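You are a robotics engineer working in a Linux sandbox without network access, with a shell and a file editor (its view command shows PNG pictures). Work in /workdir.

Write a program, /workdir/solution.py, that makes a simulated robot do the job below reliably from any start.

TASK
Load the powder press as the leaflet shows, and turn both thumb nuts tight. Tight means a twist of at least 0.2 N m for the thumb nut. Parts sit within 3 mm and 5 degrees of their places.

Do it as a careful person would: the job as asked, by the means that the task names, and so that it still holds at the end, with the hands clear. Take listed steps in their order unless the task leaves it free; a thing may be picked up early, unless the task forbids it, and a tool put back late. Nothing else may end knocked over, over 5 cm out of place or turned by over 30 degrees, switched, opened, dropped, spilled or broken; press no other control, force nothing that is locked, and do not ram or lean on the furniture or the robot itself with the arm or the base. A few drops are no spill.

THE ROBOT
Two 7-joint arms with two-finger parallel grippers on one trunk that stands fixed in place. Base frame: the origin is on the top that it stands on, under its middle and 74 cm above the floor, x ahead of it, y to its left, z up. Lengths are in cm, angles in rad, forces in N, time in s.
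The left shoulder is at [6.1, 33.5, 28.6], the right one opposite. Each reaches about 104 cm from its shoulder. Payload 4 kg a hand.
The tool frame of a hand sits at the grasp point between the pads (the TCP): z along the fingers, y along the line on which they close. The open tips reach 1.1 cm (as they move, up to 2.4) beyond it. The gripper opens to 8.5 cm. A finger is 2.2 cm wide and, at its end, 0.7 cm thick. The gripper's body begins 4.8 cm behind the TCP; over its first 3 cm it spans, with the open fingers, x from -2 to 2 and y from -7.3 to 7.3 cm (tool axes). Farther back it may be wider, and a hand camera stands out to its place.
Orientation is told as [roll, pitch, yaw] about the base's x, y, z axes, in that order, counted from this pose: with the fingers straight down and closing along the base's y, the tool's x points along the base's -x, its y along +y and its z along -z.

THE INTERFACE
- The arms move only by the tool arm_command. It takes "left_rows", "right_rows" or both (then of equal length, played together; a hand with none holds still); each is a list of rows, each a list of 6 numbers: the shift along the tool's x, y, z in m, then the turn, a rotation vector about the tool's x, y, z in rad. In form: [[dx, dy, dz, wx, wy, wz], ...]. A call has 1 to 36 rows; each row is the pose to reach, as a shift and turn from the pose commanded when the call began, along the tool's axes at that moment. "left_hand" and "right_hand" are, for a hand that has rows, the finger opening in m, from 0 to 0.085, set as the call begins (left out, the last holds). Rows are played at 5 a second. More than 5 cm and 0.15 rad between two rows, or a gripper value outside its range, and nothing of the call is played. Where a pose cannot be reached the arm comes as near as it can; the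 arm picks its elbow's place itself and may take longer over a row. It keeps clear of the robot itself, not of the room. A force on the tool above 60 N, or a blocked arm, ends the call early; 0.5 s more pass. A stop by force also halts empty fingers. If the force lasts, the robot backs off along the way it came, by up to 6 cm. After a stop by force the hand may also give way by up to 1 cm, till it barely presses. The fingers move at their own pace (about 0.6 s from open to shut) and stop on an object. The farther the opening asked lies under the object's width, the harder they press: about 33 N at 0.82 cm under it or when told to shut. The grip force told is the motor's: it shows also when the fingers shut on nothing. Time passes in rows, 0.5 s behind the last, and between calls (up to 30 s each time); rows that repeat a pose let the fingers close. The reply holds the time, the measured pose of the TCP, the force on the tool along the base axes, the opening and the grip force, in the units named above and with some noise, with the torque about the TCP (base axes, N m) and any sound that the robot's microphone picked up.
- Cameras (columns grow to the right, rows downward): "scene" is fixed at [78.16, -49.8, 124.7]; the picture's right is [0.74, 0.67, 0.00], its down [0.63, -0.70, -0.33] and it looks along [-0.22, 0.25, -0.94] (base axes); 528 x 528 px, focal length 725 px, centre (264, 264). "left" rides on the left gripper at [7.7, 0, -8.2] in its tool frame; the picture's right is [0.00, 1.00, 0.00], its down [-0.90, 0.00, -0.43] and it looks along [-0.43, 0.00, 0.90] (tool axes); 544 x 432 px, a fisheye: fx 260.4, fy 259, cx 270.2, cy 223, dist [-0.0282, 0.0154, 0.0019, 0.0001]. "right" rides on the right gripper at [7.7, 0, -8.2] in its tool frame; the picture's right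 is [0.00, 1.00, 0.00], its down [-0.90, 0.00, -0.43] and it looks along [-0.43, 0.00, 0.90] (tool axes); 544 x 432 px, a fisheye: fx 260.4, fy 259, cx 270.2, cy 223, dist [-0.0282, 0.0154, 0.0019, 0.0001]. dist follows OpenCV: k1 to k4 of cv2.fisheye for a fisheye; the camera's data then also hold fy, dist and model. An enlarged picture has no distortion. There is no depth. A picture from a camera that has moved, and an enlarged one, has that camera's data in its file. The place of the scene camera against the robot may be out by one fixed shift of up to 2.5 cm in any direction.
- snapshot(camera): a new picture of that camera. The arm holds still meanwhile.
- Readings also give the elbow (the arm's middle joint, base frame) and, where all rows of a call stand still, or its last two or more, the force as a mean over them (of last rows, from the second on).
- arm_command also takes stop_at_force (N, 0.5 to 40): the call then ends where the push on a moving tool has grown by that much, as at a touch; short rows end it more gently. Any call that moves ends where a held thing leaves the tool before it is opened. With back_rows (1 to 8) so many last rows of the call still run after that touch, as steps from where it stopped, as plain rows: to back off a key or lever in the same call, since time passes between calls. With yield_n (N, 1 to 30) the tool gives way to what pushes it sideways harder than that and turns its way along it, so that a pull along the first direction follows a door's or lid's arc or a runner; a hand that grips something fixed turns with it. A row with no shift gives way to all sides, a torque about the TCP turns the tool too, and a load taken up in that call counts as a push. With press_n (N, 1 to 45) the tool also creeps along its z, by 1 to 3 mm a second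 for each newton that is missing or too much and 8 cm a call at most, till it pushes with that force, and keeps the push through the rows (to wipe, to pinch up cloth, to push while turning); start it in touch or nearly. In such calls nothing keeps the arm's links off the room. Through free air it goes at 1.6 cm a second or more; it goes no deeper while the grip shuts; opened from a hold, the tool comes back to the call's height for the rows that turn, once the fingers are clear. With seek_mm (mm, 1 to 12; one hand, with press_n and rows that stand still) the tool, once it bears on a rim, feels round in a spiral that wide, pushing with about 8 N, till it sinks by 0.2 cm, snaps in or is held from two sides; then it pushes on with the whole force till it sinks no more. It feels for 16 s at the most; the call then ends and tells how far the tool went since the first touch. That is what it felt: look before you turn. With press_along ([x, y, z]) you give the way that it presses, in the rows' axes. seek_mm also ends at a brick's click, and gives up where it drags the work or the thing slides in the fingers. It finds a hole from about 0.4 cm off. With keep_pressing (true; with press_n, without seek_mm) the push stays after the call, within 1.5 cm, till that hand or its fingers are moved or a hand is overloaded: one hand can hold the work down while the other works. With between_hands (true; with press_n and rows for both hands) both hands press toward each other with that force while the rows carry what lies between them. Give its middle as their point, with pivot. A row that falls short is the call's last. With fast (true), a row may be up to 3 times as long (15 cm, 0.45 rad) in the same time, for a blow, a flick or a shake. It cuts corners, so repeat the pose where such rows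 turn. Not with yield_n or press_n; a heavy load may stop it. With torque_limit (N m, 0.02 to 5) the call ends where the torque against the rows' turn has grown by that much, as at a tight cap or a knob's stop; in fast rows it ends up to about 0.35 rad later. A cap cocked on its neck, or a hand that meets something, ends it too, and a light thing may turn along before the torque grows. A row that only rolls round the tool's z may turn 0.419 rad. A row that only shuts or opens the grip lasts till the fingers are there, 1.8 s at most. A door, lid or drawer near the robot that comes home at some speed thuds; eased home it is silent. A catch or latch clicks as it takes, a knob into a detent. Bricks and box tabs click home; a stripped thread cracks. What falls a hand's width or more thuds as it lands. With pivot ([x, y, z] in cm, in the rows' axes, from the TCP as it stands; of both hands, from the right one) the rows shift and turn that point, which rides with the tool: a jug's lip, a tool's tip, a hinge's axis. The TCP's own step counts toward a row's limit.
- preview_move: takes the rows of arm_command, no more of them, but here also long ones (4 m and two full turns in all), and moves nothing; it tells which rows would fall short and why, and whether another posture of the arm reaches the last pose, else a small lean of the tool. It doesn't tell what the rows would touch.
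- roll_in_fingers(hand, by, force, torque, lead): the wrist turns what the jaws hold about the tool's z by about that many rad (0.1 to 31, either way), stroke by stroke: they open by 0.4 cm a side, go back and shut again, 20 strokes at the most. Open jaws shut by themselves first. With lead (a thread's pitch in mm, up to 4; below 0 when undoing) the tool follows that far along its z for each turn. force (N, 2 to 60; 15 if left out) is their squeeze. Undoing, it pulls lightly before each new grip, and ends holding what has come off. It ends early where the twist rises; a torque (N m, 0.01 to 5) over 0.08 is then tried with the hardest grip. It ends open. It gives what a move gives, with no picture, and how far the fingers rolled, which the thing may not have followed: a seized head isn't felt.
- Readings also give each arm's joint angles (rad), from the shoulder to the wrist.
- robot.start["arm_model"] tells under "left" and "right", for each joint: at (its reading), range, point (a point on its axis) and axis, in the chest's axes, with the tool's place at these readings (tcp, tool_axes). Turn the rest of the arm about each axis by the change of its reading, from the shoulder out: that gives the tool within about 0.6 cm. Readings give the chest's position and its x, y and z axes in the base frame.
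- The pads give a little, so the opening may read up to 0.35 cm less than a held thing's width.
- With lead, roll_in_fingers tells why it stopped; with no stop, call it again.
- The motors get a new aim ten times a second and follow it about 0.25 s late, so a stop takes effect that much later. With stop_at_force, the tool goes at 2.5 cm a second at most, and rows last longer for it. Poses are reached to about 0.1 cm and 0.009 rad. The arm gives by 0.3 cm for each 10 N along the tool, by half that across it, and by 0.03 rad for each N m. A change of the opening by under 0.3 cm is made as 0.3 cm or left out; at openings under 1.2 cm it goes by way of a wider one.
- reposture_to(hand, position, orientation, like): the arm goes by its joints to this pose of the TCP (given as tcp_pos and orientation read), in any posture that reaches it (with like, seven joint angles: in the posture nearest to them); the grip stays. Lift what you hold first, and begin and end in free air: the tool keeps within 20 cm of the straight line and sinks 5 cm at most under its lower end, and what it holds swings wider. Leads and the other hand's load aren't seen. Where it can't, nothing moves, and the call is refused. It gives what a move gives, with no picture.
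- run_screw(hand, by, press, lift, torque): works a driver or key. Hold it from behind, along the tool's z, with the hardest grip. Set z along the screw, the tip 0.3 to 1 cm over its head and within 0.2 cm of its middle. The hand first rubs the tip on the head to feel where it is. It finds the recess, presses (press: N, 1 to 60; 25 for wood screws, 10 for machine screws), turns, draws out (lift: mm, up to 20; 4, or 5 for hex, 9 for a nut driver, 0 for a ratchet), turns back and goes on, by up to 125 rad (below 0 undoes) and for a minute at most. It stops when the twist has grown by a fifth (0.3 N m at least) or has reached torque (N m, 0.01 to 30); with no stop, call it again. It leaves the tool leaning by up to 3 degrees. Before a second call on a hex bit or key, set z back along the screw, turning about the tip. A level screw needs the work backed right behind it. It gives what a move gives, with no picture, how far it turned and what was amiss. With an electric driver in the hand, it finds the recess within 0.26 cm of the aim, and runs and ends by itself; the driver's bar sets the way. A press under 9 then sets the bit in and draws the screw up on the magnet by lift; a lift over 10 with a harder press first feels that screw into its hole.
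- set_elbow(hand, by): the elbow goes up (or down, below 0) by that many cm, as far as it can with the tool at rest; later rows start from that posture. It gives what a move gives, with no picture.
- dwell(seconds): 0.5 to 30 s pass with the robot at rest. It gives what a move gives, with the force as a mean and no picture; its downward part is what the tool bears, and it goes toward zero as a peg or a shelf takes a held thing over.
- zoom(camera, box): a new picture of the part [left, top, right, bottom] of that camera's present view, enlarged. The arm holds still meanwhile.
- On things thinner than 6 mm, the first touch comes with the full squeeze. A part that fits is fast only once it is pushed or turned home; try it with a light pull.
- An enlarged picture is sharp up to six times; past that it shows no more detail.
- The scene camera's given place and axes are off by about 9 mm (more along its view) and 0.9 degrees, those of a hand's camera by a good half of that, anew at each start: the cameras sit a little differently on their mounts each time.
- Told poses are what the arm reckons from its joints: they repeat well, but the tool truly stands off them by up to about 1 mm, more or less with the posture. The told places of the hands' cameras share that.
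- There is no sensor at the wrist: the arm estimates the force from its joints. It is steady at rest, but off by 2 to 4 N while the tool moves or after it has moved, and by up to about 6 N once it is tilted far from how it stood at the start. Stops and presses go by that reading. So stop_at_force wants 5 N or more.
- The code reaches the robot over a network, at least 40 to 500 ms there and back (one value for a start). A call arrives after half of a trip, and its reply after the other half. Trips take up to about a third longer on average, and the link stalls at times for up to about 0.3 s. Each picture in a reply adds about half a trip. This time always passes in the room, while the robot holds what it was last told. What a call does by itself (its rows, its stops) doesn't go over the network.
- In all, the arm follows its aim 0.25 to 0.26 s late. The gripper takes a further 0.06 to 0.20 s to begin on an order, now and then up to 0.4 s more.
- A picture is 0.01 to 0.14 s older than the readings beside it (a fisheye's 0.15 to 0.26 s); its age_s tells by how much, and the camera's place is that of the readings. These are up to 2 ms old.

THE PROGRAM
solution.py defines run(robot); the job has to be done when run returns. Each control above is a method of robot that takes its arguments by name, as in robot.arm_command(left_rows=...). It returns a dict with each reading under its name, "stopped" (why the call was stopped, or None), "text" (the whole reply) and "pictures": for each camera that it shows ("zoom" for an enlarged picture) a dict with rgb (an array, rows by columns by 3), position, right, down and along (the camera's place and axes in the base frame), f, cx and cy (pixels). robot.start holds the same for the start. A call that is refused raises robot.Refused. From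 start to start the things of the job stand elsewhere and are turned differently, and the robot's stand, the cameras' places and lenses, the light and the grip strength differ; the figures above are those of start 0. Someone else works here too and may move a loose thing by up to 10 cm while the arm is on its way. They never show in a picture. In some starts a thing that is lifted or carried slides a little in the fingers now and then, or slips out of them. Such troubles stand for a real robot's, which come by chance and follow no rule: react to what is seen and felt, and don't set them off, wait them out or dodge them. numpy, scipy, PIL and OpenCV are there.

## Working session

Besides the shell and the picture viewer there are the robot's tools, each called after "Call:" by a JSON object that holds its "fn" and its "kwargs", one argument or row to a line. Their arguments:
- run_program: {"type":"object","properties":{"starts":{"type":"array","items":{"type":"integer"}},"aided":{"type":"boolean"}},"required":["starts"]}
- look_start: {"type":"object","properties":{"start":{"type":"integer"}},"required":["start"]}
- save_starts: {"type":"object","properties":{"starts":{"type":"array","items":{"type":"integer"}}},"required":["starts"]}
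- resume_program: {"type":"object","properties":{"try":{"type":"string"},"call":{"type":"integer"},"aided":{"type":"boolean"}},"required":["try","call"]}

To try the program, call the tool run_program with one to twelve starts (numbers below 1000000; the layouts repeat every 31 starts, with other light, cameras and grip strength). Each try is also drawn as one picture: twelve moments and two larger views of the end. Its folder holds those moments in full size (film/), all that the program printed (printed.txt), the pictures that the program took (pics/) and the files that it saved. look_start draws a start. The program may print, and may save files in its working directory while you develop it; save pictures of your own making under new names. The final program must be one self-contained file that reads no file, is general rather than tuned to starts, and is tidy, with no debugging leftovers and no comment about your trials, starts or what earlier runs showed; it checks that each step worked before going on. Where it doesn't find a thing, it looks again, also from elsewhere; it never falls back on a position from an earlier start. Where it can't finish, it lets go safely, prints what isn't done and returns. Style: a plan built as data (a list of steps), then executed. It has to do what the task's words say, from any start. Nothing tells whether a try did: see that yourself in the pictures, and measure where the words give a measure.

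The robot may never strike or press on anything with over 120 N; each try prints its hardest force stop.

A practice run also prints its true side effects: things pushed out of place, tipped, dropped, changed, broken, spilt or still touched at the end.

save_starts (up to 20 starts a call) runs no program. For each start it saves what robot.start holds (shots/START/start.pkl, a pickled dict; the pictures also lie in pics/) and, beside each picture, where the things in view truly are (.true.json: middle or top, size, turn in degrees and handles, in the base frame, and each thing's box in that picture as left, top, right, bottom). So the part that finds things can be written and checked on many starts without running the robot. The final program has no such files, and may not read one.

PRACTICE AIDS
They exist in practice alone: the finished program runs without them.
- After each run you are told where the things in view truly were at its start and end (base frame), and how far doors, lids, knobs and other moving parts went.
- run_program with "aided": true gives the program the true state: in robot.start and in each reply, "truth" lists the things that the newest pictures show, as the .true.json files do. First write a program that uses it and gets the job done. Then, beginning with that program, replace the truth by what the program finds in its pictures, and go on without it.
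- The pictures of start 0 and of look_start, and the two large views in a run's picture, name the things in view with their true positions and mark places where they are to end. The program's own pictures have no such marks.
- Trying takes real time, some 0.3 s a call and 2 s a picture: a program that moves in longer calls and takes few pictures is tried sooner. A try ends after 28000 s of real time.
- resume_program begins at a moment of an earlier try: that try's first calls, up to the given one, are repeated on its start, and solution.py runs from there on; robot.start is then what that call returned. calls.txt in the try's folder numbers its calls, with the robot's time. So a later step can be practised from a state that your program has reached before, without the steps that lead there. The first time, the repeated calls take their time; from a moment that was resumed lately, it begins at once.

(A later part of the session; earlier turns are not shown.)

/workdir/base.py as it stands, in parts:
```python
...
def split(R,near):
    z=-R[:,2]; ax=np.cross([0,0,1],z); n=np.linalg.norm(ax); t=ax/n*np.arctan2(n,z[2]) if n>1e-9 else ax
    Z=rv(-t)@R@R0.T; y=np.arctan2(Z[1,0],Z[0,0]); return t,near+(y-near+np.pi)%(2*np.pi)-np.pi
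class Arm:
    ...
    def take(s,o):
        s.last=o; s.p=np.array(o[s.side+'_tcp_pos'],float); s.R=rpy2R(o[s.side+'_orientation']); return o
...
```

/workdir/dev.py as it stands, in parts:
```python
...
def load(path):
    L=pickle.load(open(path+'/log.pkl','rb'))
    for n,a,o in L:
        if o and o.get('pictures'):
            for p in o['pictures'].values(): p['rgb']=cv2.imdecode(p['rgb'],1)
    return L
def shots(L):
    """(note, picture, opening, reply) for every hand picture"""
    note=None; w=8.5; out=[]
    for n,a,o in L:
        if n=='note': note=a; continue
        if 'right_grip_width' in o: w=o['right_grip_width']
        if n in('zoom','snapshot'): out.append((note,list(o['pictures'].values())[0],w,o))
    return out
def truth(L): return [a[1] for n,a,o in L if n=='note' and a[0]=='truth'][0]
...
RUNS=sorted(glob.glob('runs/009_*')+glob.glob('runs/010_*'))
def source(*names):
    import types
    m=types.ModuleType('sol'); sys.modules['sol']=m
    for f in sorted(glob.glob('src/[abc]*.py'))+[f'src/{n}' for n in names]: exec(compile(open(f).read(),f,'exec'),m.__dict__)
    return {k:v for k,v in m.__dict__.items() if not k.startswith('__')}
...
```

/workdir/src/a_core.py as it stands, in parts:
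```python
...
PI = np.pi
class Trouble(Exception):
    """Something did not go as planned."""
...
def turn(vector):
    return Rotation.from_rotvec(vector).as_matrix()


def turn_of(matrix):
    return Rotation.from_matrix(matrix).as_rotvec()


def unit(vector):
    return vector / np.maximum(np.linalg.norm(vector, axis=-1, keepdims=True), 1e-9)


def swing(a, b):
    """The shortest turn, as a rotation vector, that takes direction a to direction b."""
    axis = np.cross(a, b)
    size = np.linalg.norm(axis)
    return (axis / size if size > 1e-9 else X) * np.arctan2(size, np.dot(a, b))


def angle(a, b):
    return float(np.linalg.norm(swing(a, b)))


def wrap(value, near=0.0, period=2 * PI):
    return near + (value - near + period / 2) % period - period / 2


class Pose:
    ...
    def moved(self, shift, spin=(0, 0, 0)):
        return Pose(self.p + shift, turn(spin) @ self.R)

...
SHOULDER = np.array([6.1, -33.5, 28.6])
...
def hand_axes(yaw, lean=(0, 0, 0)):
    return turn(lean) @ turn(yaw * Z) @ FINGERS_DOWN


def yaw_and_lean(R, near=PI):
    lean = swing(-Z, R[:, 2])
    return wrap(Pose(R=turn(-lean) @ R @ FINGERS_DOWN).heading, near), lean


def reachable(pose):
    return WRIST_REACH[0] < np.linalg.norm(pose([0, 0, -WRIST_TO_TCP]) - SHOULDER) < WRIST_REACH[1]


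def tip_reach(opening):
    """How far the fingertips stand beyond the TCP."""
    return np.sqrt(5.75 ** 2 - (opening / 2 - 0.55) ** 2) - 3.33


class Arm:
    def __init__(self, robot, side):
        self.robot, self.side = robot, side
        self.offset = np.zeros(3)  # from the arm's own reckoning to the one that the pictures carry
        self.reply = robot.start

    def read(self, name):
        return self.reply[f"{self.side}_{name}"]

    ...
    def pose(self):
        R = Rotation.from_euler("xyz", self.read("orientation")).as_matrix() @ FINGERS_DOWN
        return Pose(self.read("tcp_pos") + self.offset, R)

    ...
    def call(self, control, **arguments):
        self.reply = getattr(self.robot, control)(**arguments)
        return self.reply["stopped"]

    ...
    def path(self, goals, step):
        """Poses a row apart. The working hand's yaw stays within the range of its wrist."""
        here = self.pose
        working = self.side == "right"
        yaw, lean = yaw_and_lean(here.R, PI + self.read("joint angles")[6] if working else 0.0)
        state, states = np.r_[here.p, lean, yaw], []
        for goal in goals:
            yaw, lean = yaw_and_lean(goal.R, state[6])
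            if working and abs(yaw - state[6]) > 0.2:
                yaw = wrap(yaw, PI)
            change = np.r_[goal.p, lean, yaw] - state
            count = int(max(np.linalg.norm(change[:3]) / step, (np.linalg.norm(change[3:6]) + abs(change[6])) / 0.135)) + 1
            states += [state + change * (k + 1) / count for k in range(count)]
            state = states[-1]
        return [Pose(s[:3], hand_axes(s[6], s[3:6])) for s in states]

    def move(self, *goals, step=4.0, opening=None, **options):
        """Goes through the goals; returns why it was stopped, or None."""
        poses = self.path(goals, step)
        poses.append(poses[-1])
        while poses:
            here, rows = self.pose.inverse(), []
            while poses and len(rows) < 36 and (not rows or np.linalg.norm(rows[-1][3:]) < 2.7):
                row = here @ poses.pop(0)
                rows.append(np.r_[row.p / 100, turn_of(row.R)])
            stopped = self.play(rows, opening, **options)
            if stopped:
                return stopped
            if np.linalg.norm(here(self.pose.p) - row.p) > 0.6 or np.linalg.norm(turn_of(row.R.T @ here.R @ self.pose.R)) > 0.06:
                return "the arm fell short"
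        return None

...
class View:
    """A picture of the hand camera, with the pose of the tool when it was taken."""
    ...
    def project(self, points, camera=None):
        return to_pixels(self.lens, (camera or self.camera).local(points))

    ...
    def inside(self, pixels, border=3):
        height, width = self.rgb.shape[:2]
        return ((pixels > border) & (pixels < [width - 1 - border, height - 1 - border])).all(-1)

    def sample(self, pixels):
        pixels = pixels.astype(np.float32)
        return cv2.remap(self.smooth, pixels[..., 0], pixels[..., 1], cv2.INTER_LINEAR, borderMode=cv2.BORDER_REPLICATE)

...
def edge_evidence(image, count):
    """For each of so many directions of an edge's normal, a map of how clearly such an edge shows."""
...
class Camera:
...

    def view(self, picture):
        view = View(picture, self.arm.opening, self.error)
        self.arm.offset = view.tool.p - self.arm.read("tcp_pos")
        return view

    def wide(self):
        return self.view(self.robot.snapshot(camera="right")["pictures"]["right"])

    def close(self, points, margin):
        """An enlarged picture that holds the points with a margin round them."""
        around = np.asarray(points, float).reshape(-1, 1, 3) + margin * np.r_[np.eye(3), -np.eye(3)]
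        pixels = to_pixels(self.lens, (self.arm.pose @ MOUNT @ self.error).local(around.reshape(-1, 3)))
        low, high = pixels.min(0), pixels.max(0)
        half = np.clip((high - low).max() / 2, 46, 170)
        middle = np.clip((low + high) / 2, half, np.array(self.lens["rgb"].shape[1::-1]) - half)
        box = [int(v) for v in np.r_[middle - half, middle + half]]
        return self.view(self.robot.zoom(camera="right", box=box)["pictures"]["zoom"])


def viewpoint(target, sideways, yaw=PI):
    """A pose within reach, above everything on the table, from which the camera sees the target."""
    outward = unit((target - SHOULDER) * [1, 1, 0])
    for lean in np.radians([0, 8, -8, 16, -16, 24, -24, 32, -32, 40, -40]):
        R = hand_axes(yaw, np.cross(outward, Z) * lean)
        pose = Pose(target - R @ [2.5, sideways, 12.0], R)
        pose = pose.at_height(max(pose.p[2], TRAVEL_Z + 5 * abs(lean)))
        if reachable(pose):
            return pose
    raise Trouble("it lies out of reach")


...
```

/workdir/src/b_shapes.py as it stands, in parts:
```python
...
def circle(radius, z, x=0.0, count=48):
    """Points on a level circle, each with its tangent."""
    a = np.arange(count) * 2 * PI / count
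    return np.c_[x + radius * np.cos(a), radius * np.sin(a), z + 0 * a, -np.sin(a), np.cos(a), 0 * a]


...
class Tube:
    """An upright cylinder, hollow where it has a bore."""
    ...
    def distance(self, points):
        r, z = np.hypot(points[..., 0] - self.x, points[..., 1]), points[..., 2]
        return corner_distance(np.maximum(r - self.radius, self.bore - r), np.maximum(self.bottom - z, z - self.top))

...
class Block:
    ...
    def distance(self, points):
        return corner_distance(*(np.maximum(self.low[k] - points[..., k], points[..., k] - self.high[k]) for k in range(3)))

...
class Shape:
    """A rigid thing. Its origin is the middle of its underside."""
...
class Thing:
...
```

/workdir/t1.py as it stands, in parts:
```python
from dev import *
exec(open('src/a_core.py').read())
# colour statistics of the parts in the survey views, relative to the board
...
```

View /workdir/pics/m1.png

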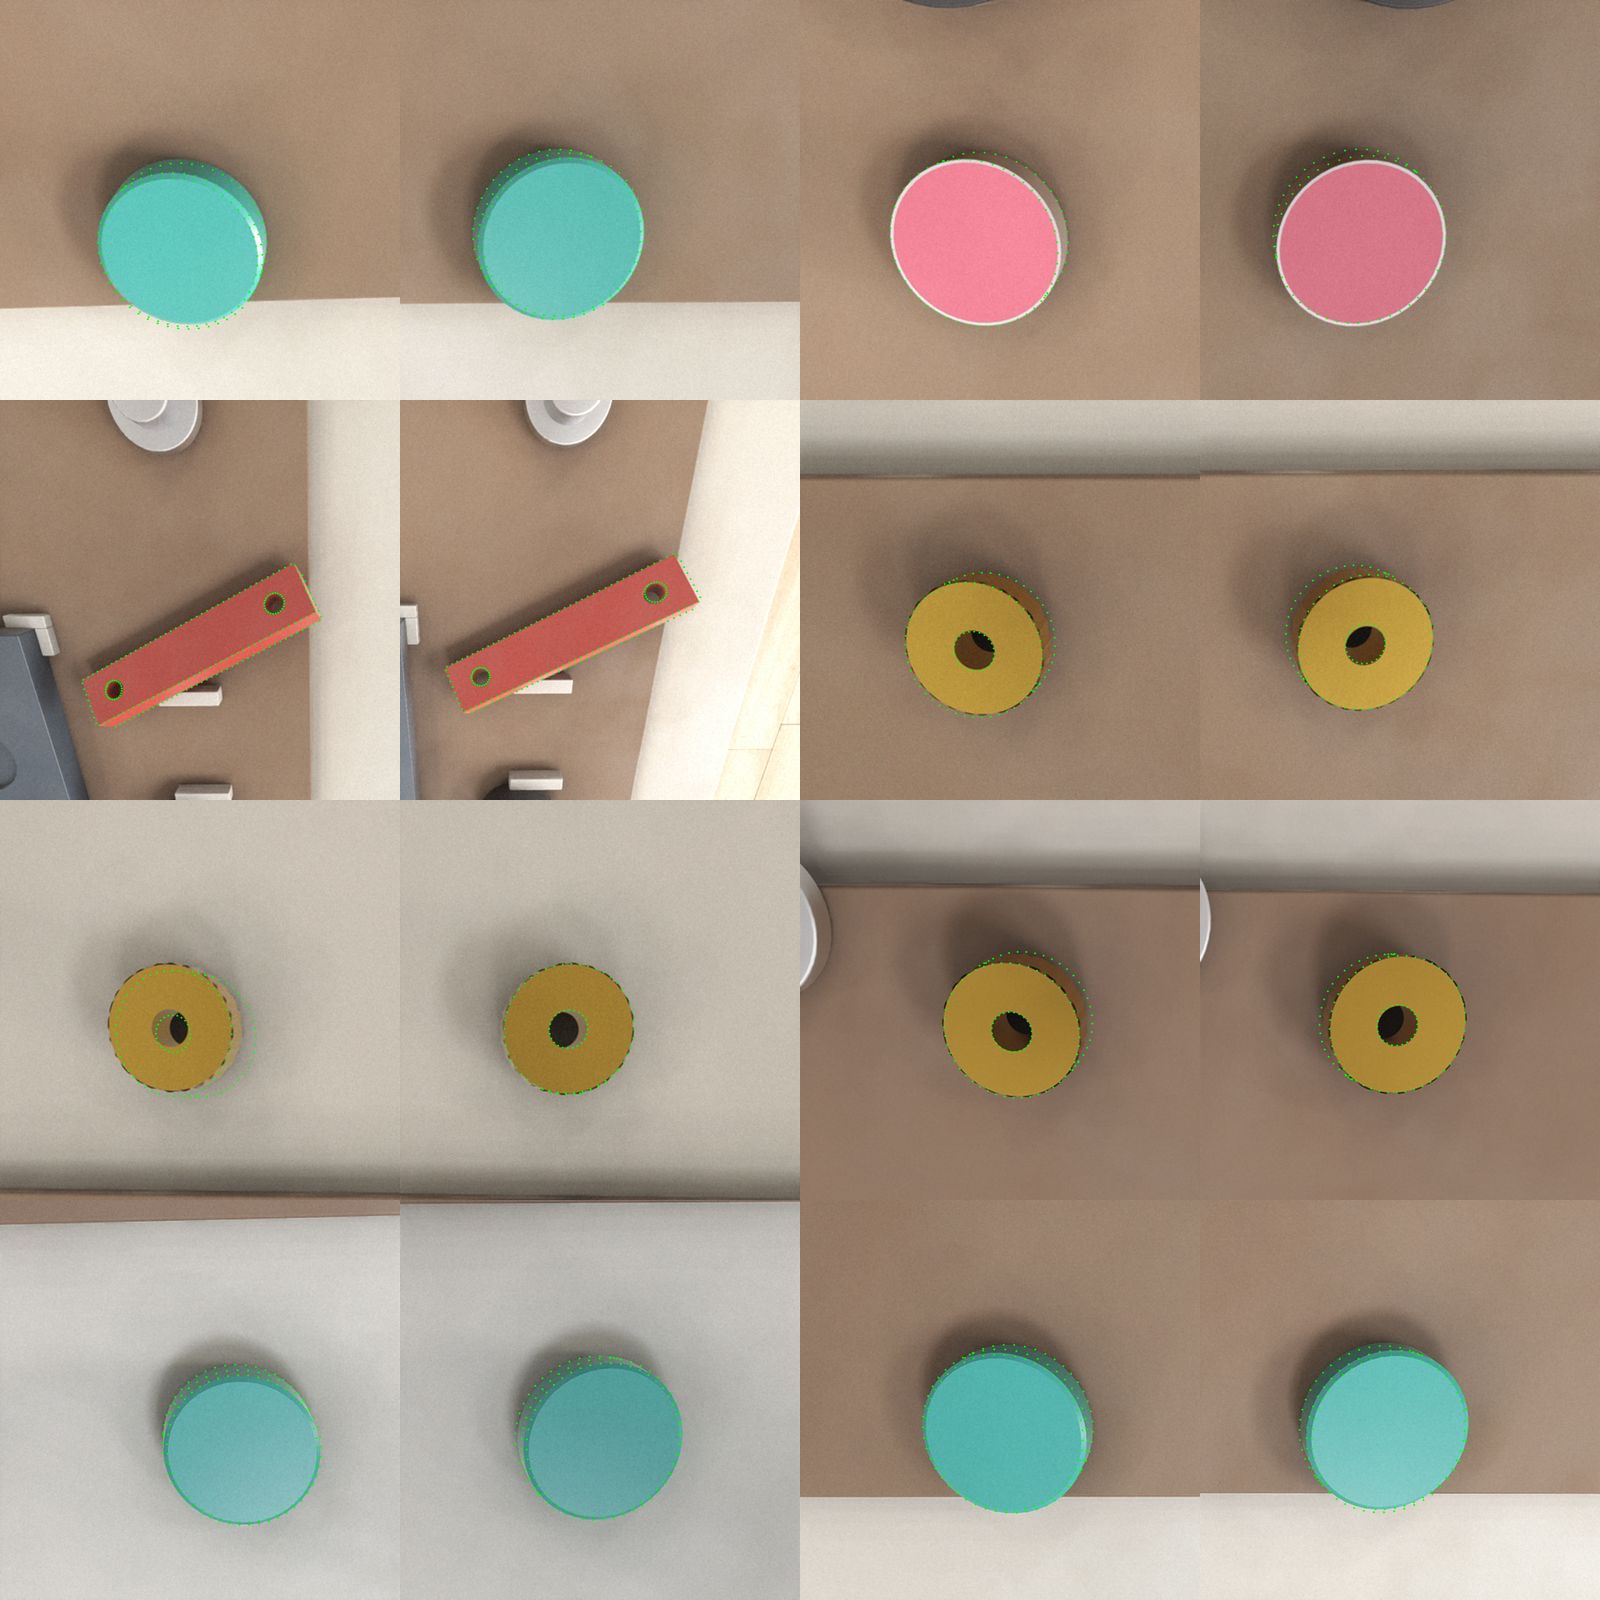

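```bash
cd /workdir; cat > src/c_spot.py <<'E'


# ---------------------------------------------------------------- spotting things in wide pictures

CELL = 0.2
PLAN_Z = 1.8
PLAN = np.stack(np.meshgrid(np.arange(6, 96, CELL), np.arange(-40, 4, CELL), [PLAN_Z]), -1)[:, :, 0]
FINGERS_ROW = 268  # the open fingers fill the picture from this row on


def tint(log_rgb):
    return np.stack([log_rgb[..., 0] - log_rgb[..., 1], log_rgb[..., 2] - log_rgb[..., 1], log_rgb.mean(-1)], -1)


def likeness(tints, shape):
    strong = np.hypot(*shape.colour[:2]) > 0.45
    leeway = np.array([0.2, 0.16, 0.5] if strong else [0.07, 0.06, 0.35 if shape is PLUNGER else 0.2])
    if shape is PAN or shape is BRIDGE:
        leeway[1] = 0.09
    return np.exp(-0.5 * (((tints - shape.colour) / leeway) ** 2).sum(-1))


class Overview:
    """A wide picture, redrawn as a plan of the table."""

    def __init__(self, view):
        self.eye = view.camera.p
        pixels = view.project(PLAN)
        image = view.sample(pixels)
        steepness = unit(self.eye - PLAN)[..., 2]
        self.trust = view.inside(pixels, 8) * (pixels[..., 1] < FINGERS_ROW) * np.clip((steepness - 0.6) / 0.3, 0, 1) ** 0.5
        tints = tint(image)
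        brown = (np.abs(tints[..., :2] - [0.2, -0.15]) < [0.09, 0.08]).all(-1) & (self.trust > 0) & (PLAN[..., 1] > -33)
        self.board = np.median(tints[brown], axis=0) if brown.sum() > 500 else np.array([0.2, -0.15, 4.7])
        self.tints = tints - self.board
        self.edges = [cv2.dilate(m, np.ones((2, 2))) for m in edge_evidence(image, 8)]

    def discs(self, shape):
        """Scored places of a round part."""
        x, y = np.meshgrid(*2 * [np.arange(-15, 16) * CELL])
        r, direction = np.hypot(x, y), np.round(np.arctan2(y, x) / PI * 8) % 8
        face = (r < shape.radius - 0.15) & (r > {RING: 1.8, NUT: 0.5}.get(shape, -1))
        rim = np.abs(r - shape.radius - 0.1) < 0.2
        colour = cv2.filter2D(likeness(self.tints, shape), -1, face / face.sum())
        arcs = [cv2.filter2D(m, -1, rim * (direction == k) / (rim * (direction == k)).sum()) for k, m in enumerate(self.edges)]
        score = colour * np.mean(np.sqrt(np.abs(arcs)), axis=0) ** 2 * self.trust
        peaks = (score > 0.02) & (score == cv2.dilate(score, np.ones((15, 15))))
        return [(s, Pose(p - shape.height * Z)) for s, p in zip(score[peaks], PLAN[peaks])]

    def slabs(self, shape):
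        """Scored places of the bridge or the bed."""
        size = np.subtract(shape.solids[0].high, shape.solids[0].low)[:2]
        mask = cv2.morphologyEx(np.uint8((likeness(self.tints, shape) > 0.25) & (self.trust > 0)), cv2.MORPH_CLOSE, np.ones((3, 3)))
        mask = cv2.morphologyEx(mask, cv2.MORPH_OPEN, np.ones((5, 5)))
        for contour in cv2.findContours(mask, cv2.RETR_EXTERNAL, cv2.CHAIN_APPROX_SIMPLE)[0]:
            middle, sides, degrees = cv2.minAreaRect(contour)
            heading = wrap(np.radians(degrees) + (sides[0] < sides[1]) * PI / 2, 0, PI)
            misfit = (np.sort(sides)[::-1] * CELL - size) / (0.2 * size + 0.6)
            score = np.exp(-0.5 * misfit @ misfit) * self.trust[int(middle[1]), int(middle[0])]
            if score > 0.02:
                place = PLAN[0, 0] + np.r_[middle, 0] * CELL
                top = BED_TOP if shape is BED else 2.5
                place += (self.eye - place) * (top - PLAN_Z) / (self.eye[2] - PLAN_Z)
                yield score, Pose(place - shape.solids[0].high[2] * Z, turn(heading * Z))

    def shows(self, point):
        """Where that point appears in the plan."""
        return point + (point - self.eye) * (point[2] - PLAN_Z) / (self.eye[2] - point[2])


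def spot(overviews, shape, seated=()):
    """Rough places of things of that shape, the likeliest first, leaving out those that are seated."""
    found = []
    for overview in overviews:
        taken = [overview.shows(thing.middle) for thing in seated if thing.shape is shape]
        found += [(score, Thing(shape, pose)) for score, pose in (overview.slabs if shape in (BED, BRIDGE) else overview.discs)(shape)
                  if all(np.linalg.norm((pose.p - point)[:2]) > 2.5 for point in taken)]
    places = []
    for score, thing in sorted(found, key=lambda entry: -entry[0]):
        twin = next((entry for entry in places if np.linalg.norm(entry[1].middle - thing.middle) < 2.4), None)
        if twin:
            twin[0] += score / 2
        else:
            places.append([score, thing])
    return sorted(places, key=lambda entry: -entry[0])
E
cat > t4.py <<'E'
from dev import *
S_=source(); globals().update(S_)
CAL=pickle.load(open('cal.pkl','rb')); import collections; st=collections.defaultdict(list)
K=int(sys.argv[1])
for r in RUNS:
    L=load(r); S=shots(L); T=truth(L); t0=time.time()
    bp,bR,ep,eR=CAL[r]; err=Pose(ep,eR)
    O=[Overview(View(p,w,err)) for n,p,w,o in S if n[:2]==('survey',K)]
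    for sh in PARTS+(BED,):
        tt=[t for t in T if t['name'].split()[-1]==sh.name]; F=spot(O,sh); n=len(tt)
        for s,f in F[:n]:
            t=min(tt,key=lambda t:np.linalg.norm(f.middle[:2]-t['centre'][:2])); e=np.linalg.norm(f.middle[:2]-t['centre'][:2])
            dy=wrap(f.pose.heading-np.radians(t['yaw']),0,PI) if sh in(BED,BRIDGE) else 0
            st[sh.name].append([s,F[n][0] if len(F)>n else 0,e,abs(dy)])
            if e>1.2 or (len(F)>n and F[n][0]>.6*s): print(r[9:],sh.name,t['centre'],t['tilt'],[(round(s,2),f.middle[:2].round(1).tolist()) for s,f in F[:4]])
        if len(F)<n: print(r,'missing',sh.name)
print(time.time()-t0)
for k,a in st.items():
    a=np.array(a); print(f'{k:8}',np.median(a,0),a.min(0),a.max(0))
E
python3 t4.py 0; python3 t4.py 1
```

```text
start33 plunger [82.3, -22.4, 1.2] 0 [(np.float64(0.37), [82.0, -22.6]), (np.float64(0.31), [57.0, -33.6]), (np.float64(0.26), [50.2, -33.6]), (np.float64(0.24), [50.8, 3.8])]
start42 plunger [79.8, -10.6, 1.7] 18 [(np.float64(0.3), [80.0, -10.6]), (np.float64(0.24), [65.6, 0.2]), (np.float64(0.23), [44.2, 1.8]), (np.float64(0.23), [47.4, 3.4])]
start61 plunger [79.5, -10.4, 1.7] 20 [(np.float64(0.3), [79.6, -10.2]), (np.float64(0.19), [37.4, 1.6]), (np.float64(0.17), [44.4, -2.4]), (np.float64(0.17), [9.6, -30.0])]
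0.6440362930297852
pan      [1.391 0.    0.1   0.   ] [1.306 0.    0.1   0.   ] [1.502 0.023 0.316 0.   ]
ring     [0.907 0.128 0.212 0.   ] [0.825 0.105 0.    0.   ] [1.022 0.199 0.566 0.   ]
tile     [1.034 0.    0.141 0.   ] [0.638 0.    0.    0.   ] [1.394 0.    0.806 0.   ]
plunger  [0.792 0.241 0.2   0.   ] [0.299 0.181 0.    0.   ] [1.208 0.336 0.424 0.   ]
bridge   [1.817 0.    0.117 0.003] [1.639 0.    0.032 0.   ] [1.943 0.    0.414 0.025]
nut      [1.063 0.    0.212 0.   ] [0.562 0.    0.    0.   ] [1.396 0.022 0.632 0.   ]
bed      [1.936 0.    0.243 0.   ] [1.892 0.    0.051 0.   ] [1.95  0.    0.379 0.016]
start36 plunger [49.6, -5.0, 2.0] 0 [(np.float64(0.57), [49.6, -4.8]), (np.float64(0.44), [70.4, 2.0]), (np.float64(0.38), [46.0, 1.2]), (np.float64(0.34), [46.8, -2.6])]
start42 plunger [79.8, -10.6, 1.7] 18 [(np.float64(0.51), [79.8, -10.6]), (np.float64(0.32), [66.4, 1.8]), (np.float64(0.29), [46.4, 1.6]), (np.float64(0.27), [47.8, -2.2])]
start52 plunger [57.7, -33.2, 1.7] 21 [(np.float64(0.58), [57.8, -33.0]), (np.float64(0.37), [40.0, 3.8]), (np.float64(0.29), [61.8, -33.6]), (np.float64(0.27), [34.0, 0.2])]
start61 plunger [79.5, -10.4, 1.7] 20 [(np.float64(0.55), [79.6, -10.4]), (np.float64(0.35), [45.0, 3.8]), (np.float64(0.33), [66.4, 3.2]), (np.float64(0.27), [41.6, 3.6])]
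1.196629285812378
pan      [1.832 0.    0.1   0.   ] [1.683 0.    0.    0.   ] [1.906 0.    0.316 0.   ]
ring     [0.988 0.135 0.361 0.   ] [0.741 0.108 0.    0.   ] [1.068 0.456 0.64  0.   ]
tile     [0.906 0.    0.183 0.   ] [0.292 0.    0.    0.   ] [1.5  0.   1.17 0.  ]
plunger  [0.779 0.364 0.141 0.   ] [0.513 0.292 0.    0.   ] [1.524 0.436 0.412 0.   ]
bridge   [1.4   0.    0.121 0.006] [1.331 0.    0.037 0.   ] [1.457 0.179 0.325 0.033]
nut      [1.112 0.082 0.141 0.   ] [0.391 0.    0.    0.   ] [1.757 0.374 0.447 0.   ]
bed      [1.488 0.    0.113 0.   ] [1.465 0.    0.02  0.   ] [1.495 0.348 0.324 0.018]
```

```bash
cd /workdir; python3 - <<'E'
s=open('src/c_spot.py').read()
s=s.replace("np.round(np.arctan2(y, x) / PI * 8) % 8","np.round(np.arctan2(y, x) / PI * 8) % 16")
s=s.replace("""        arcs = [cv2.filter2D(m, -1, rim * (direction == k) / (rim * (direction == k)).sum()) for k, m in enumerate(self.edges)]
        score = colour * np.mean(np.sqrt(np.abs(arcs)), axis=0) ** 2 * self.trust
""","""        arcs = [cv2.filter2D(m, -1, rim * (direction == k) / (rim * (direction == k)).sum()) for k, m in enumerate(2 * self.edges)]
        score = colour * np.exp(np.log(np.abs(arcs) + 0.03).mean(0)) * self.trust
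""")
s=s.replace("peaks = (score > 0.02)","peaks = (score > 0.05)")
open('src/c_spot.py','w').write(s)
E
python3 t4.py 0; python3 t4.py 1
```

```text
start42 plunger [79.8, -10.6, 1.7] 18 [(np.float64(0.24), [79.8, -11.0]), (np.float64(0.19), [57.0, -2.6]), (np.float64(0.17), [51.2, -2.4]), (np.float64(0.17), [10.2, -32.6])]
0.940312385559082
pan      [1.439 0.    0.1   0.   ] [1.35 0.   0.1  0.  ] [1.552 0.    0.316 0.   ]
ring     [0.914 0.082 0.224 0.   ] [0.83  0.067 0.    0.   ] [0.98  0.132 0.566 0.   ]
tile     [1.056 0.    0.141 0.   ] [0.604 0.    0.    0.   ] [1.441 0.    0.806 0.   ]
plunger  [0.784 0.195 0.212 0.   ] [0.24  0.111 0.    0.   ] [1.241 0.261 0.539 0.   ]
bridge   [1.817 0.    0.117 0.003] [1.639 0.    0.032 0.   ] [1.943 0.    0.414 0.025]
nut      [1.063 0.    0.2   0.   ] [0.51 0.   0.   0.  ] [1.444 0.    0.632 0.   ]
bed      [1.936 0.    0.243 0.   ] [1.892 0.    0.051 0.   ] [1.95  0.    0.379 0.016]
2.071718215942383
pan      [1.892 0.    0.1   0.   ] [1.736 0.    0.    0.   ] [1.968 0.    0.316 0.   ]
ring     [0.981 0.088 0.33  0.   ] [0.669 0.    0.    0.   ] [1.074 0.355 0.64  0.   ]
tile     [0.887 0.    0.183 0.   ] [0.302 0.    0.    0.   ] [1.45 0.   1.17 0.  ]
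plunger  [0.719 0.245 0.141 0.   ] [0.46  0.168 0.    0.   ] [1.574 0.307 0.412 0.   ]
bridge   [1.4   0.    0.121 0.006] [1.331 0.    0.037 0.   ] [1.457 0.179 0.325 0.033]
nut      [1.15  0.    0.141 0.   ] [0.392 0.    0.    0.   ] [1.818 0.26  0.447 0.   ]
bed      [1.488 0.    0.113 0.   ] [1.465 0.    0.02  0.   ] [1.495 0.348 0.324 0.018]
```

```bash
cd /workdir; cat runs/008_start0/printed.txt | cut -c1-260 | head -60; echo; cat runs/007_start0/printed.txt | cut -c1-260 | head -50; cat e4.py
```

```text
open [(2.78, 0.11), (2.765, 0.04), (2.739, -0.04), (2.723, -0.03), (2.703, 0.06), (2.681, 0.25), (2.663, 0.21), (2.646, 0.13), (2.663, 0.02), (2.681, -0.04), (2.699, -0.1)] [0.0, 104.0]
open [(2.784, -0.08), (2.759, -0.08), (2.742, -0.05), (2.724, -0.07), (2.7, -0.01), (2.684, 0.02), (2.66, -0.06), (2.643, -0.1), (2.66, -0.06), (2.683, -0.14), (2.7, -0.03)] [0.0, 104.0]
shut [(2.794, 0.42), (2.773, 0.43), (2.754, 0.5), (2.737, 0.53), (2.717, 0.56), (2.691, 0.47), (2.674, 0.43), (2.653, 0.53), (2.655, -0.02), (2.676, -0.12), (2.7, -0.01)] [0.0, 103.0]
undo [0.04, 0.01, -0.04] [0.0, 141.0]
0.1 the twist at the wrist rose to the torque asked for 0.367 2 [0.002, 0.013, 3.068] [0.0, 116.0]
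0.15 the twist at the wrist rose to the torque asked for 0.017 2 [0.002, 0.012, 2.923] [0.0, 109.0]
0.2 the twist at the wrist rose to the torque asked for 0.0 2 [0.002, 0.012, 2.906] [0.0, 108.0]
0.25 the twist at the wrist rose to the torque asked for 0.035 2 [0.002, 0.012, 2.857] [0.0, 105.0]
0.3 the twist at the wrist rose to the torque asked for 0.035 2 [0.0, 0.012, 2.765] [0.0, 104.0]
0.35 the twist at the wrist rose to the torque asked for 0.017 2 [0.001, 0.01, 2.709] [0.0, 104.0]
0.4 the twist at the wrist rose to the torque asked for 0.367 2 [0.0, 0.012, 2.29] [0.0, 103.0]
undo [0.23, -0.11, -0.01] [0.0, 133.0]
0.2 the twist at the wrist rose to the torque asked for 0.367 2 [0.003, -0.007, -2.231] [0.0, 110.0]
0.3 the twist at the wrist rose to the torque asked for 0.017 2 [0.003, -0.007, -2.243] [0.0, 110.0]
undo [0.17, -0.09, 0.02] [0.0, 144.0]
limit 0.1 stopped in row 4 (right hand): the torque grew by the amount asked; the commanded pose is now the measured one -0.321 [0.1, -0.13, 0.08] [0.0, 140.0]
limit 0.15 stopped in row 15 (right hand): the torque grew by the amount asked; the commanded pose is now the measured one -0.3 [0.37, -0.27, 0.02] [0.0, 121.0]
limit 0.2 stopped in row 12 (right hand): the torque grew by the amount asked; the commanded pose is now the measured one -0.23 [0.16, -0.1, -0.02] [0.0, 109.0]
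limit 0.25 stopped in row 3 (right hand): the torque grew by the amount asked; the commanded pose is now the measured one 0.1 [-0.08, 0.11, -0.1] [0.0, 109.0]
limit 0.3 stopped in row 3 (right hand): the torque grew by the amount asked; the commanded pose is now the measured one 0.436 [-0.05, -0.1, -0.02] [0.0, 108.0]
limit 0.35 stopped in row 3 (right hand): the torque grew by the amount asked; the commanded pose is now the measured one 0.773 [0.05, 0.11, -0.13] [0.0, 107.0]
limit 0.4 stopped in row 17 (right hand): the torque grew by the amount asked; the commanded pose is now the measured one 0.764 [0.1, 0.03, 0.04] [0.0, 105.0]

open yaw 2.803 tz [0.16, 0.02, 0.09] F [0.13, -0.8, 0.44] 3.74 0.2 [([45.9, -14.3, 8.9], 61.0), ([55.1, -14.2, 8.9], 104.0), ([50.5, -14.2, 5.1], 0.0)]
shut yaw 2.805 tz [0.14, 0.04, 0.13] F [0.1, -0.82, 0.74] 2.96 32.8 [([45.9, -14.3, 8.9], 61.0), ([55.1, -14.2, 8.9], 104.0), ([50.5, -14.2, 5.1], 0.0)]
0 yaw 2.789 tz [0.24, -0.07, 0.39] F [-0.13, -1.15, 0.87] 2.92 32.8 [([45.9, -14.3, 8.9], 61.0), ([55.1, -14.2, 8.9], 103.0), ([50.5, -14.2, 5.1], 0.0)]
1 yaw 2.77 tz [0.14, -0.12, 0.41] F [-0.06, -1.54, 0.4] 2.96 33.4 [([45.9, -14.2, 8.9], 61.0), ([55.1, -14.2, 8.9], 103.0), ([50.5, -14.2, 5.1], 0.0)]
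2 yaw 2.751 tz [0.1, -0.13, 0.31] F [-0.54, -1.21, 0.22] 2.96 32.4 [([45.9, -14.2, 8.9], 61.0), ([55.1, -14.2, 8.9], 103.0), ([50.5, -14.2, 5.1], 0.0)]
3 yaw 2.731 tz [0.12, -0.17, 0.29] F [-0.01, -1.03, 0.83] 2.96 32.9 [([45.9, -14.2, 8.9], 61.0), ([55.1, -14.2, 8.9], 103.0), ([50.5, -14.2, 5.1], 0.0)]
4 yaw 2.713 tz [0.12, -0.02, 0.27] F [0.32, -1.26, 0.8] 2.96 33.2 [([45.9, -14.2, 8.9], 61.0), ([55.1, -14.2, 8.9], 102.0), ([50.5, -14.2, 5.1], 0.0)]
5 yaw 2.691 tz [0.16, -0.07, 0.32] F [0.5, -1.42, 0.47] 2.96 32.4 [([45.9, -14.2, 8.9], 61.0), ([55.1, -14.2, 8.9], 102.0), ([50.5, -14.2, 5.1], 0.0)]
6 yaw 2.672 tz [0.13, 0.16, 0.22] F [0.78, -1.27, 0.51] 2.96 32.1 [([45.9, -14.2, 8.9], 61.0), ([55.1, -14.2, 8.9], 102.0), ([50.5, -14.2, 5.1], 0.0)]
7 yaw 2.648 tz [0.13, 0.1, 0.24] F [0.91, -1.43, -0.06] 3.0 33.2 [([45.9, -14.2, 8.9], 61.0), ([55.1, -14.2, 8.9], 101.0), ([50.5, -14.2, 5.1], 0.0)]
8 yaw 2.628 tz [0.14, -0.01, 0.13] F [0.51, -1.28, 0.11] 3.0 32.8 [([45.9, -14.2, 8.9], 61.0), ([55.1, -14.2, 8.9], 101.0), ([50.5, -14.2, 5.1], 0.0)]
9 yaw 2.609 tz [0.21, -0.15, 0.27] F [0.15, -1.2, 0.29] 3.0 32.5 [([45.9, -14.2, 8.9], 61.0), ([55.1, -14.2, 8.9], 101.0), ([50.5, -14.2, 5.1], 0.0)]
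0 yaw 2.557 tz [0.22, 0.21, 0.11] F [0.74, -1.89, -0.87] 3.0 32.7 [([45.9, -14.2, 8.9], 61.0), ([55.1, -14.2, 8.9], 101.0), ([50.5, -14.2, 5.1], 0.0)]
1 yaw 2.508 tz [0.14, -0.03, 0.23] F [-0.24, -1.18, -0.34] 3.0 32.5 [([45.9, -14.2, 8.9], 61.0), ([55.1, -14.2, 8.9], 101.0), ([50.5, -14.2, 5.1], 0.0)]
2 yaw 2.455 tz [0.13, -0.01, 0.2] F [1.01, -1.32, -0.7] 3.0 32.3 [([45.9, -14.2, 8.9], 61.0), ([55.1, -14.2, 8.9], 101.0), ([50.5, -14.2, 5.1], 0.0)]
3 yaw 2.405 tz [-0.05, -0.09, 0.05] F [0.38, 0.37, -0.65] 2.96 32.4 [([45.9, -14.2, 8.9], 61.0), ([55.1, -14.2, 8.9], 101.0), ([50.5, -14.2, 5.1], 0.0)]
open yaw 2.405 tz [-0.03, -0.1, -0.03] F [0.29, 0.53, -1.01] 3.98 0.0 [([45.9, -14.2, 8.9], 61.0), ([55.1, -14.2, 8.9], 101.0), ([50.5, -14.2, 5.1], 0.0)]
0.3 the twist at the wrist rose to the torque asked for h: 4.45; right_finger_force: 0.0; right_joint angles: [0.51, 0.702, 0.234, 1.517, -0.173, 0.935, -1.077]; right_elbow: [30.1, -20.2, 60.59]; chest position: [0.0, -0.01, 28.58]; chest axes: [[1.0, 0.0, 0.
after yaw 2.292 tz [0.08, 0.13, 0.05] F [0.89, -0.85, 0.28] 4.45 0.2 [([45.9, -14.2, 8.9], 61.0), ([55.1, -14.2, 8.9], 101.0), ([50.5, -14.2, 5.1], 0.0)]
0.45 None -0.11]; right_ft_torque: [-0.09, 0.02, 0.09]; right_grip_width: 4.41; right_finger_force: 0.0; right_joint angles: [0.805, 0.796, 0.764, 1.527, -0.593, 1.058, -2.805]; right_elbow: [27.61, -11.59, 57.7]; chest position: [0.0, -0.01, 28.58]; chest axe
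after yaw 0.234 tz [-0.1, 0.02, 0.1] F [1.49, -0.2, -0.2] 4.41 0.1 [([45.9, -14.2, 8.9], 61.0), ([55.1, -14.2, 8.9], 100.0), ([50.5, -14.2, 5.1], 0.0)]
0.6 None 9, -0.57]; right_ft_torque: [0.09, 0.03, 0.08]; right_grip_width: 4.49; right_finger_force: 0.1; right_joint angles: [0.789, 0.789, 0.737, 1.52, -0.569, 1.052, -2.71]; right_elbow: [27.78, -12.09, 57.9]; chest position: [0.0, -0.01, 28.58]; chest axes
after yaw 0.347 tz [0.12, 0.03, 0.08] F [1.14, -0.8, -0.55] 4.49 0.0 [([45.9, -14.2, 8.9], 61.0), ([55.1, -14.2, 8.9], 99.0), ([50.5, -14.2, 5.1], 0.0)]
0.9 None 2, -1.28]; right_ft_torque: [0.07, 0.09, 0.22]; right_grip_width: 4.45; right_finger_force: 0.0; right_joint angles: [0.773, 0.785, 0.709, 1.513, -0.545, 1.051, -2.62]; right_elbow: [27.99, -12.5, 58.1]; chest position: [0.0, -0.01, 28.58]; chest axes
after yaw 0.459 tz [0.1, 0.09, 0.21] F [0.4, 0.03, -1.28] 4.45 0.1 [([45.9, -14.2, 8.9], 60.0), ([55.1, -14.2, 8.9], 99.0), ([50.5, -14.2, 5.1], 0.0)]
def run(robot):
    A=Arm(robot,'right')
    def nut():
        o=robot.snapshot(camera='right'); return [(t['yaw']) for t in o['truth'] if ('nut' in t['name'] and t['centre'][0]>50) or 'bridge' in t['name']]
    def turn(a,n=1,**kw):
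        o=robot.arm_command(right_rows=[[0,0,0,0,0,a*(k+1)/n] for k in range(n)],**kw); return o
    def sweep(tag):
        r=[]
        for a in [.02]*8+[-.02]*3:
            o=turn(a); r.append((o['right_orientation'][2],o['right_ft_torque'][2]))
        print(tag,r,nut())
    for k in range(2):
        turn(-.1);turn(.1); sweep('open'); turn(-.1)
    turn(-.1);turn(.1); robot.arm_command(right_rows=[[0]*6]*4,right_hand=0); sweep('shut')
    for rep in range(2):
        robot.arm_command(right_rows=[[0]*6]*4,right_hand=0)
        o=turn(-.8,8); print('undo',o['right_ft_torque'],nut())
        for tq in ((.1,.15,.2,.25,.3,.35,.4) if rep==0 else (.2,.3)):
            o=robot.roll_in_fingers(hand='right',by=1.5,force=(20,60)[rep],torque=tq,lead=1.25); print(tq,o['stopped'],o['fingers rolled'],o['strokes'],o['right_orientation'],nut())
        robot.arm_command(right_rows=[[0]*6]*4,right_hand=0.04)
        turn(-1.4,10)
    robot.arm_command(right_rows=[[0]*6]*4,right_hand=0)
    o=turn(-.6,8); print('undo',o['right_ft_torque'],nut())
    for tq in (.1,.15,.2,.25,.3,.35,.4):
        o=turn(.7,28,torque_limit=tq); print('limit',tq,o['stopped'],o['right_orientation'][2],o['right_ft_torque'],nut())
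        if tq<.4:
            robot.arm_command(right_rows=[[0]*6]*4,right_hand=0.04); turn(-.4,4); turn(.05); robot.arm_command(right_rows=[[0]*6]*4,right_hand=0)
```

```bash
cd /workdir; python3 - <<'E'
s=open('src/a_core.py').read()
# waypoints are held for a row; pictures wait for the arm
s=s.replace('''            states += [state + change * (k + 1) / count for k in range(count)]
''','''            states += [state + change * min((k + 1) / count, 1) for k in range(count + 1)]
''')
s=s.replace('''        """Poses a row apart. The working hand's yaw stays within the range of its wrist."""''','''        """Poses a row apart, resting for a row at each goal. The working hand's yaw stays within its wrist's range."""''')
s=s.replace("        poses.append(poses[-1])\n","")
s=s.replace('''    def view(self, picture):
        view = View(picture, self.arm.opening, self.error)
''','''    def take(self, control, name, **arguments):
        if not self.arm.settled:
            self.arm.call("dwell", seconds=0.6)
        picture = getattr(self.robot, control)(camera="right", **arguments)["pictures"][name]
        view = View(picture, self.arm.opening, self.error)
''')
s=s.replace('''        return self.view(self.robot.snapshot(camera="right")["pictures"]["right"])''','''        return self.take("snapshot", "right")''')
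s=s.replace('''        return self.view(self.robot.zoom(camera="right", box=box)["pictures"]["zoom"])''','''        return self.take("zoom", "zoom", box=box)''')
s=s.replace('''        self.reply = robot.start

''','''        self.reply, self.settled = robot.start, True

''')
s=s.replace('''        self.reply = getattr(self.robot, control)(**arguments)
''','''        self.reply, self.settled = getattr(self.robot, control)(**arguments), control == "dwell"
''')
s=s.replace("def viewpoint(target, sideways, yaw=PI):","def viewpoint(target, sideways):").replace("R = hand_axes(yaw, np.cross(outward, Z) * lean)","R = hand_axes(PI, np.cross(outward, Z) * lean)")
s=s.replace("pose = Pose(target - R @ [2.5, sideways, 12.0], R)","pose = Pose(target + sideways * Y - R @ [2.5, 0, 12.0], R)")
open('src/a_core.py','w').write(s)
E
cat > src/d_plan.py <<'E'


# ---------------------------------------------------------------- planning grips and ways

def hand_cloud(opening):
    """Balls (x, y, z, radius) that cover the hand, in the tool frame."""
    balls = [(0, 0, z, r) for z, r in ((-9, 4.2), (-13, 4.5), (-17, 4.5), (-23, 5.5), (-30, 6))] + [(8.2, 0, -9.5, 3), (5, 0, -10, 3)]
    for rise in (0, 0.5, 1, 1.7, 2.4, 3.1, 3.8, 4.6, 5.5, 6.5, 7.5, 8.5, 9.5, 11):
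        outer = min(opening / 2 + np.interp(rise, [0, 1.7, 4.6, 9.2], [0.75, 1.3, 3.1, 4.8]), 7.4)
        half = np.interp(rise, [0, 1.7, 4.6, 6], [1.1, 1.35, 1.4, 2.0])
        across = np.linspace(opening / 2, outer, 2 + int(rise / 1.5))
        balls += [(x, side * y, tip_reach(opening) - rise, 0.3 * (rise > 2))
                  for x in np.linspace(-half, half, 5) for y in across for side in (1, -1)]
    return np.array(balls)


def part_cloud(shape, pose):
    points = pose(np.vstack(shape.edges)[::2, :3])
    return np.c_[points, np.zeros(len(points))]


def clearance(poses, cloud, obstacles):
    """For each pose, how far the cloud stays from the table and from the obstacles."""
    points = np.array([pose(cloud[:, :3]) for pose in poses])
    return (reduce(np.minimum, (thing.distance(points) for thing in obstacles), points[..., 2]) - cloud[:, 3]).min(1)


def keep_out(thing):
    """The room that a roughly located part may take up."""
    shape = thing.shape
    solid = Block((-6.5, -1.7, 0), (6.5, 1.7, 3.9)) if shape is BRIDGE else Tube(shape.radius + 0.4, 0, shape.height + 1.2)
    return Thing(Shape("room", [solid]), Pose(thing.middle * [1, 1, 0], turn(thing.pose.heading * Z)))


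def leaflet_room(bed):
    """The leaflet leans back behind the board."""
    return Thing(Shape("leaflet", [Block((-31, 0, 0), (31, 20, 32))]), bed.pose @ Pose([0, 13.0, 0], turn(-0.56 * X)))


@dataclass
class Grip:
    cost: float
    tool: Pose
    opening: float


def grips(part):
    """Ways to grip the part. One that is askew costs more, as the part must then be set down and gripped anew."""
    shape, axis = part.shape, part.pose.axis
    sideways = np.cross(unit((part.middle - SHOULDER) * [1, 1, 0]), Z)
    leans = [swing(Z, axis) * share for share in (1, 0.5)] + [sideways * lean for lean in (0, 0.15, -0.15, 0.3, -0.3, 0.45, -0.45)]
    gripped = part.pose(circle(1.1, 2.0)[:, :3] if shape is PLUNGER else np.vstack(shape.edges)[:, :3])
    for lean in leans:
        if shape is BRIDGE:
            heading = Pose(R=turn(-lean) @ part.pose.R).heading
            yaws = [yaw for yaw in (wrap(heading, PI), wrap(heading + PI, PI)) if abs(yaw - PI) < 2.8]
        else:
            yaws = PI + np.arange(-20, 21) * PI / 24
        for yaw in yaws:
            R = hand_axes(yaw, lean)
            skew, askew = abs(R[:, 1] @ axis), angle(-R[:, 2], axis)
            if np.linalg.norm(lean) > 0.5 or (skew > 0.1 and shape is not BRIDGE):
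                continue
            width = np.ptp(gripped @ R[:, 1])
            cost = 3 * (askew > 0.07) + askew + 3 * skew * (shape is not BRIDGE) + 0.5 * np.linalg.norm(lean) + 0.12 * abs(yaw - PI)
            for higher, gap, along in itertools.product((0, 0.15, 0.3, 0.5), (1.2, 0.7), (0, 1.2, -1.2, 2.4, -2.4) if shape is BRIDGE else (0,)):
                level = shape.grip_level + higher
                if level < shape.height - 0.34:
                    tips = part.pose(level * Z) if skew <= 0.1 else part.middle + (0.65 - higher / 2) * R[:, 2]
                    tool = Pose(tips + along * part.pose.R[:, 0] - tip_reach(width) * R[:, 2], R)
                    if reachable(tool) and reachable(tool.moved(-APPROACH * tool.axis)):
                        yield Grip(cost + 2 * higher + 0.8 * (1.2 - gap) + 0.8 * abs(along), tool, width + gap)


def choose_grip(part, obstacles, failed=()):
    """The cheapest grip with room for the hand, unlike the grips that failed."""
    best = None
    for grip in sorted(grips(part), key=lambda grip: grip.cost):
        if best and grip.cost >= best.cost:
            break
        way = [grip.tool.moved(-back * grip.tool.axis) for back in (0, APPROACH)]
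        shut = hand_cloud(part.shape.width + 0.3)
        room = min(clearance(way, hand_cloud(grip.opening), obstacles).min(), clearance(way[:1], shut, obstacles)[0])
        if room > 0.1 and (part.shape is not PLUNGER or clearance(way[:1], shut, [part])[0] > 0.08):
            grip.cost += 2 * max(0.4 - room, 0) + sum(np.linalg.norm(turn_of(grip.tool.R @ R.T)) < 0.3 for R in failed)
            best = min(best or grip, grip, key=lambda grip: grip.cost)
    if not best:
        raise Trouble("there is no room for the fingers")
    return best


def levelled(tool, part, heading=None):
    """The tool's axes with which the held part lies level, and along that heading if one is given."""
    spin = turn(swing(part.axis, Z))
    if heading is not None:
        spin = turn(wrap(heading - Pose(R=spin @ part.R).heading, 0, PI) * Z) @ spin
    return spin @ tool.R


def choose_rest(shape, tool, grasp, opening, bed, obstacles):
    """The tool's pose with which the held part lies on a free place of the board, as level as the hand allows."""
    part = tool @ grasp
    load, hand = part_cloud(shape, grasp), hand_cloud(opening + 0.8)
    places = bed.pose([(x, y, 0) for x in np.arange(-22, 22.1, 2) for y in np.arange(-15, 6.1, 2)])
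    places = [place for place in places if 24 < np.linalg.norm((place - SHOULDER)[:2]) < 66]
    yaw, lean = yaw_and_lean(levelled(tool, part.moved(0), None))
    for margin, share in itertools.product((2.0, 0.8), (1, 0.75, 0.5, 0.25, 0)):
        if np.linalg.norm(lean) * share > 0.55:
            continue
        options = []
        for spin in (0, PI / 4, -PI / 4, PI / 2, -PI / 2):
            R = hand_axes(yaw + spin, turn(spin * Z) @ lean * share)
            lowest = (load[:, :3] @ R[2]).min()
            if abs(yaw + spin - PI) < 2.7 and (hand[:, :3] @ R[2] - hand[:, 3]).min() > lowest + 0.1:
                origin = R @ grasp.p * [1, 1, 0]
                options += [(np.linalg.norm(place - part.p) + 4 * abs(spin), Pose(place - origin + (BOARD_TOP - lowest + bed.pose.p[2]) * Z, R)) for place in places]
        for _, pose in sorted(options, key=lambda option: option[0]):
            if reachable(pose) and clearance([pose.moved(2 * Z)], hand[:7], obstacles)[0] > 1 and \
                    clearance([pose.moved(0.001 * Z)], np.r_[load, hand], obstacles, table=False)[0] > margin:
                return pose
    raise Trouble("there is no free place on the board")
E
echo ok
```

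```text
ok
```

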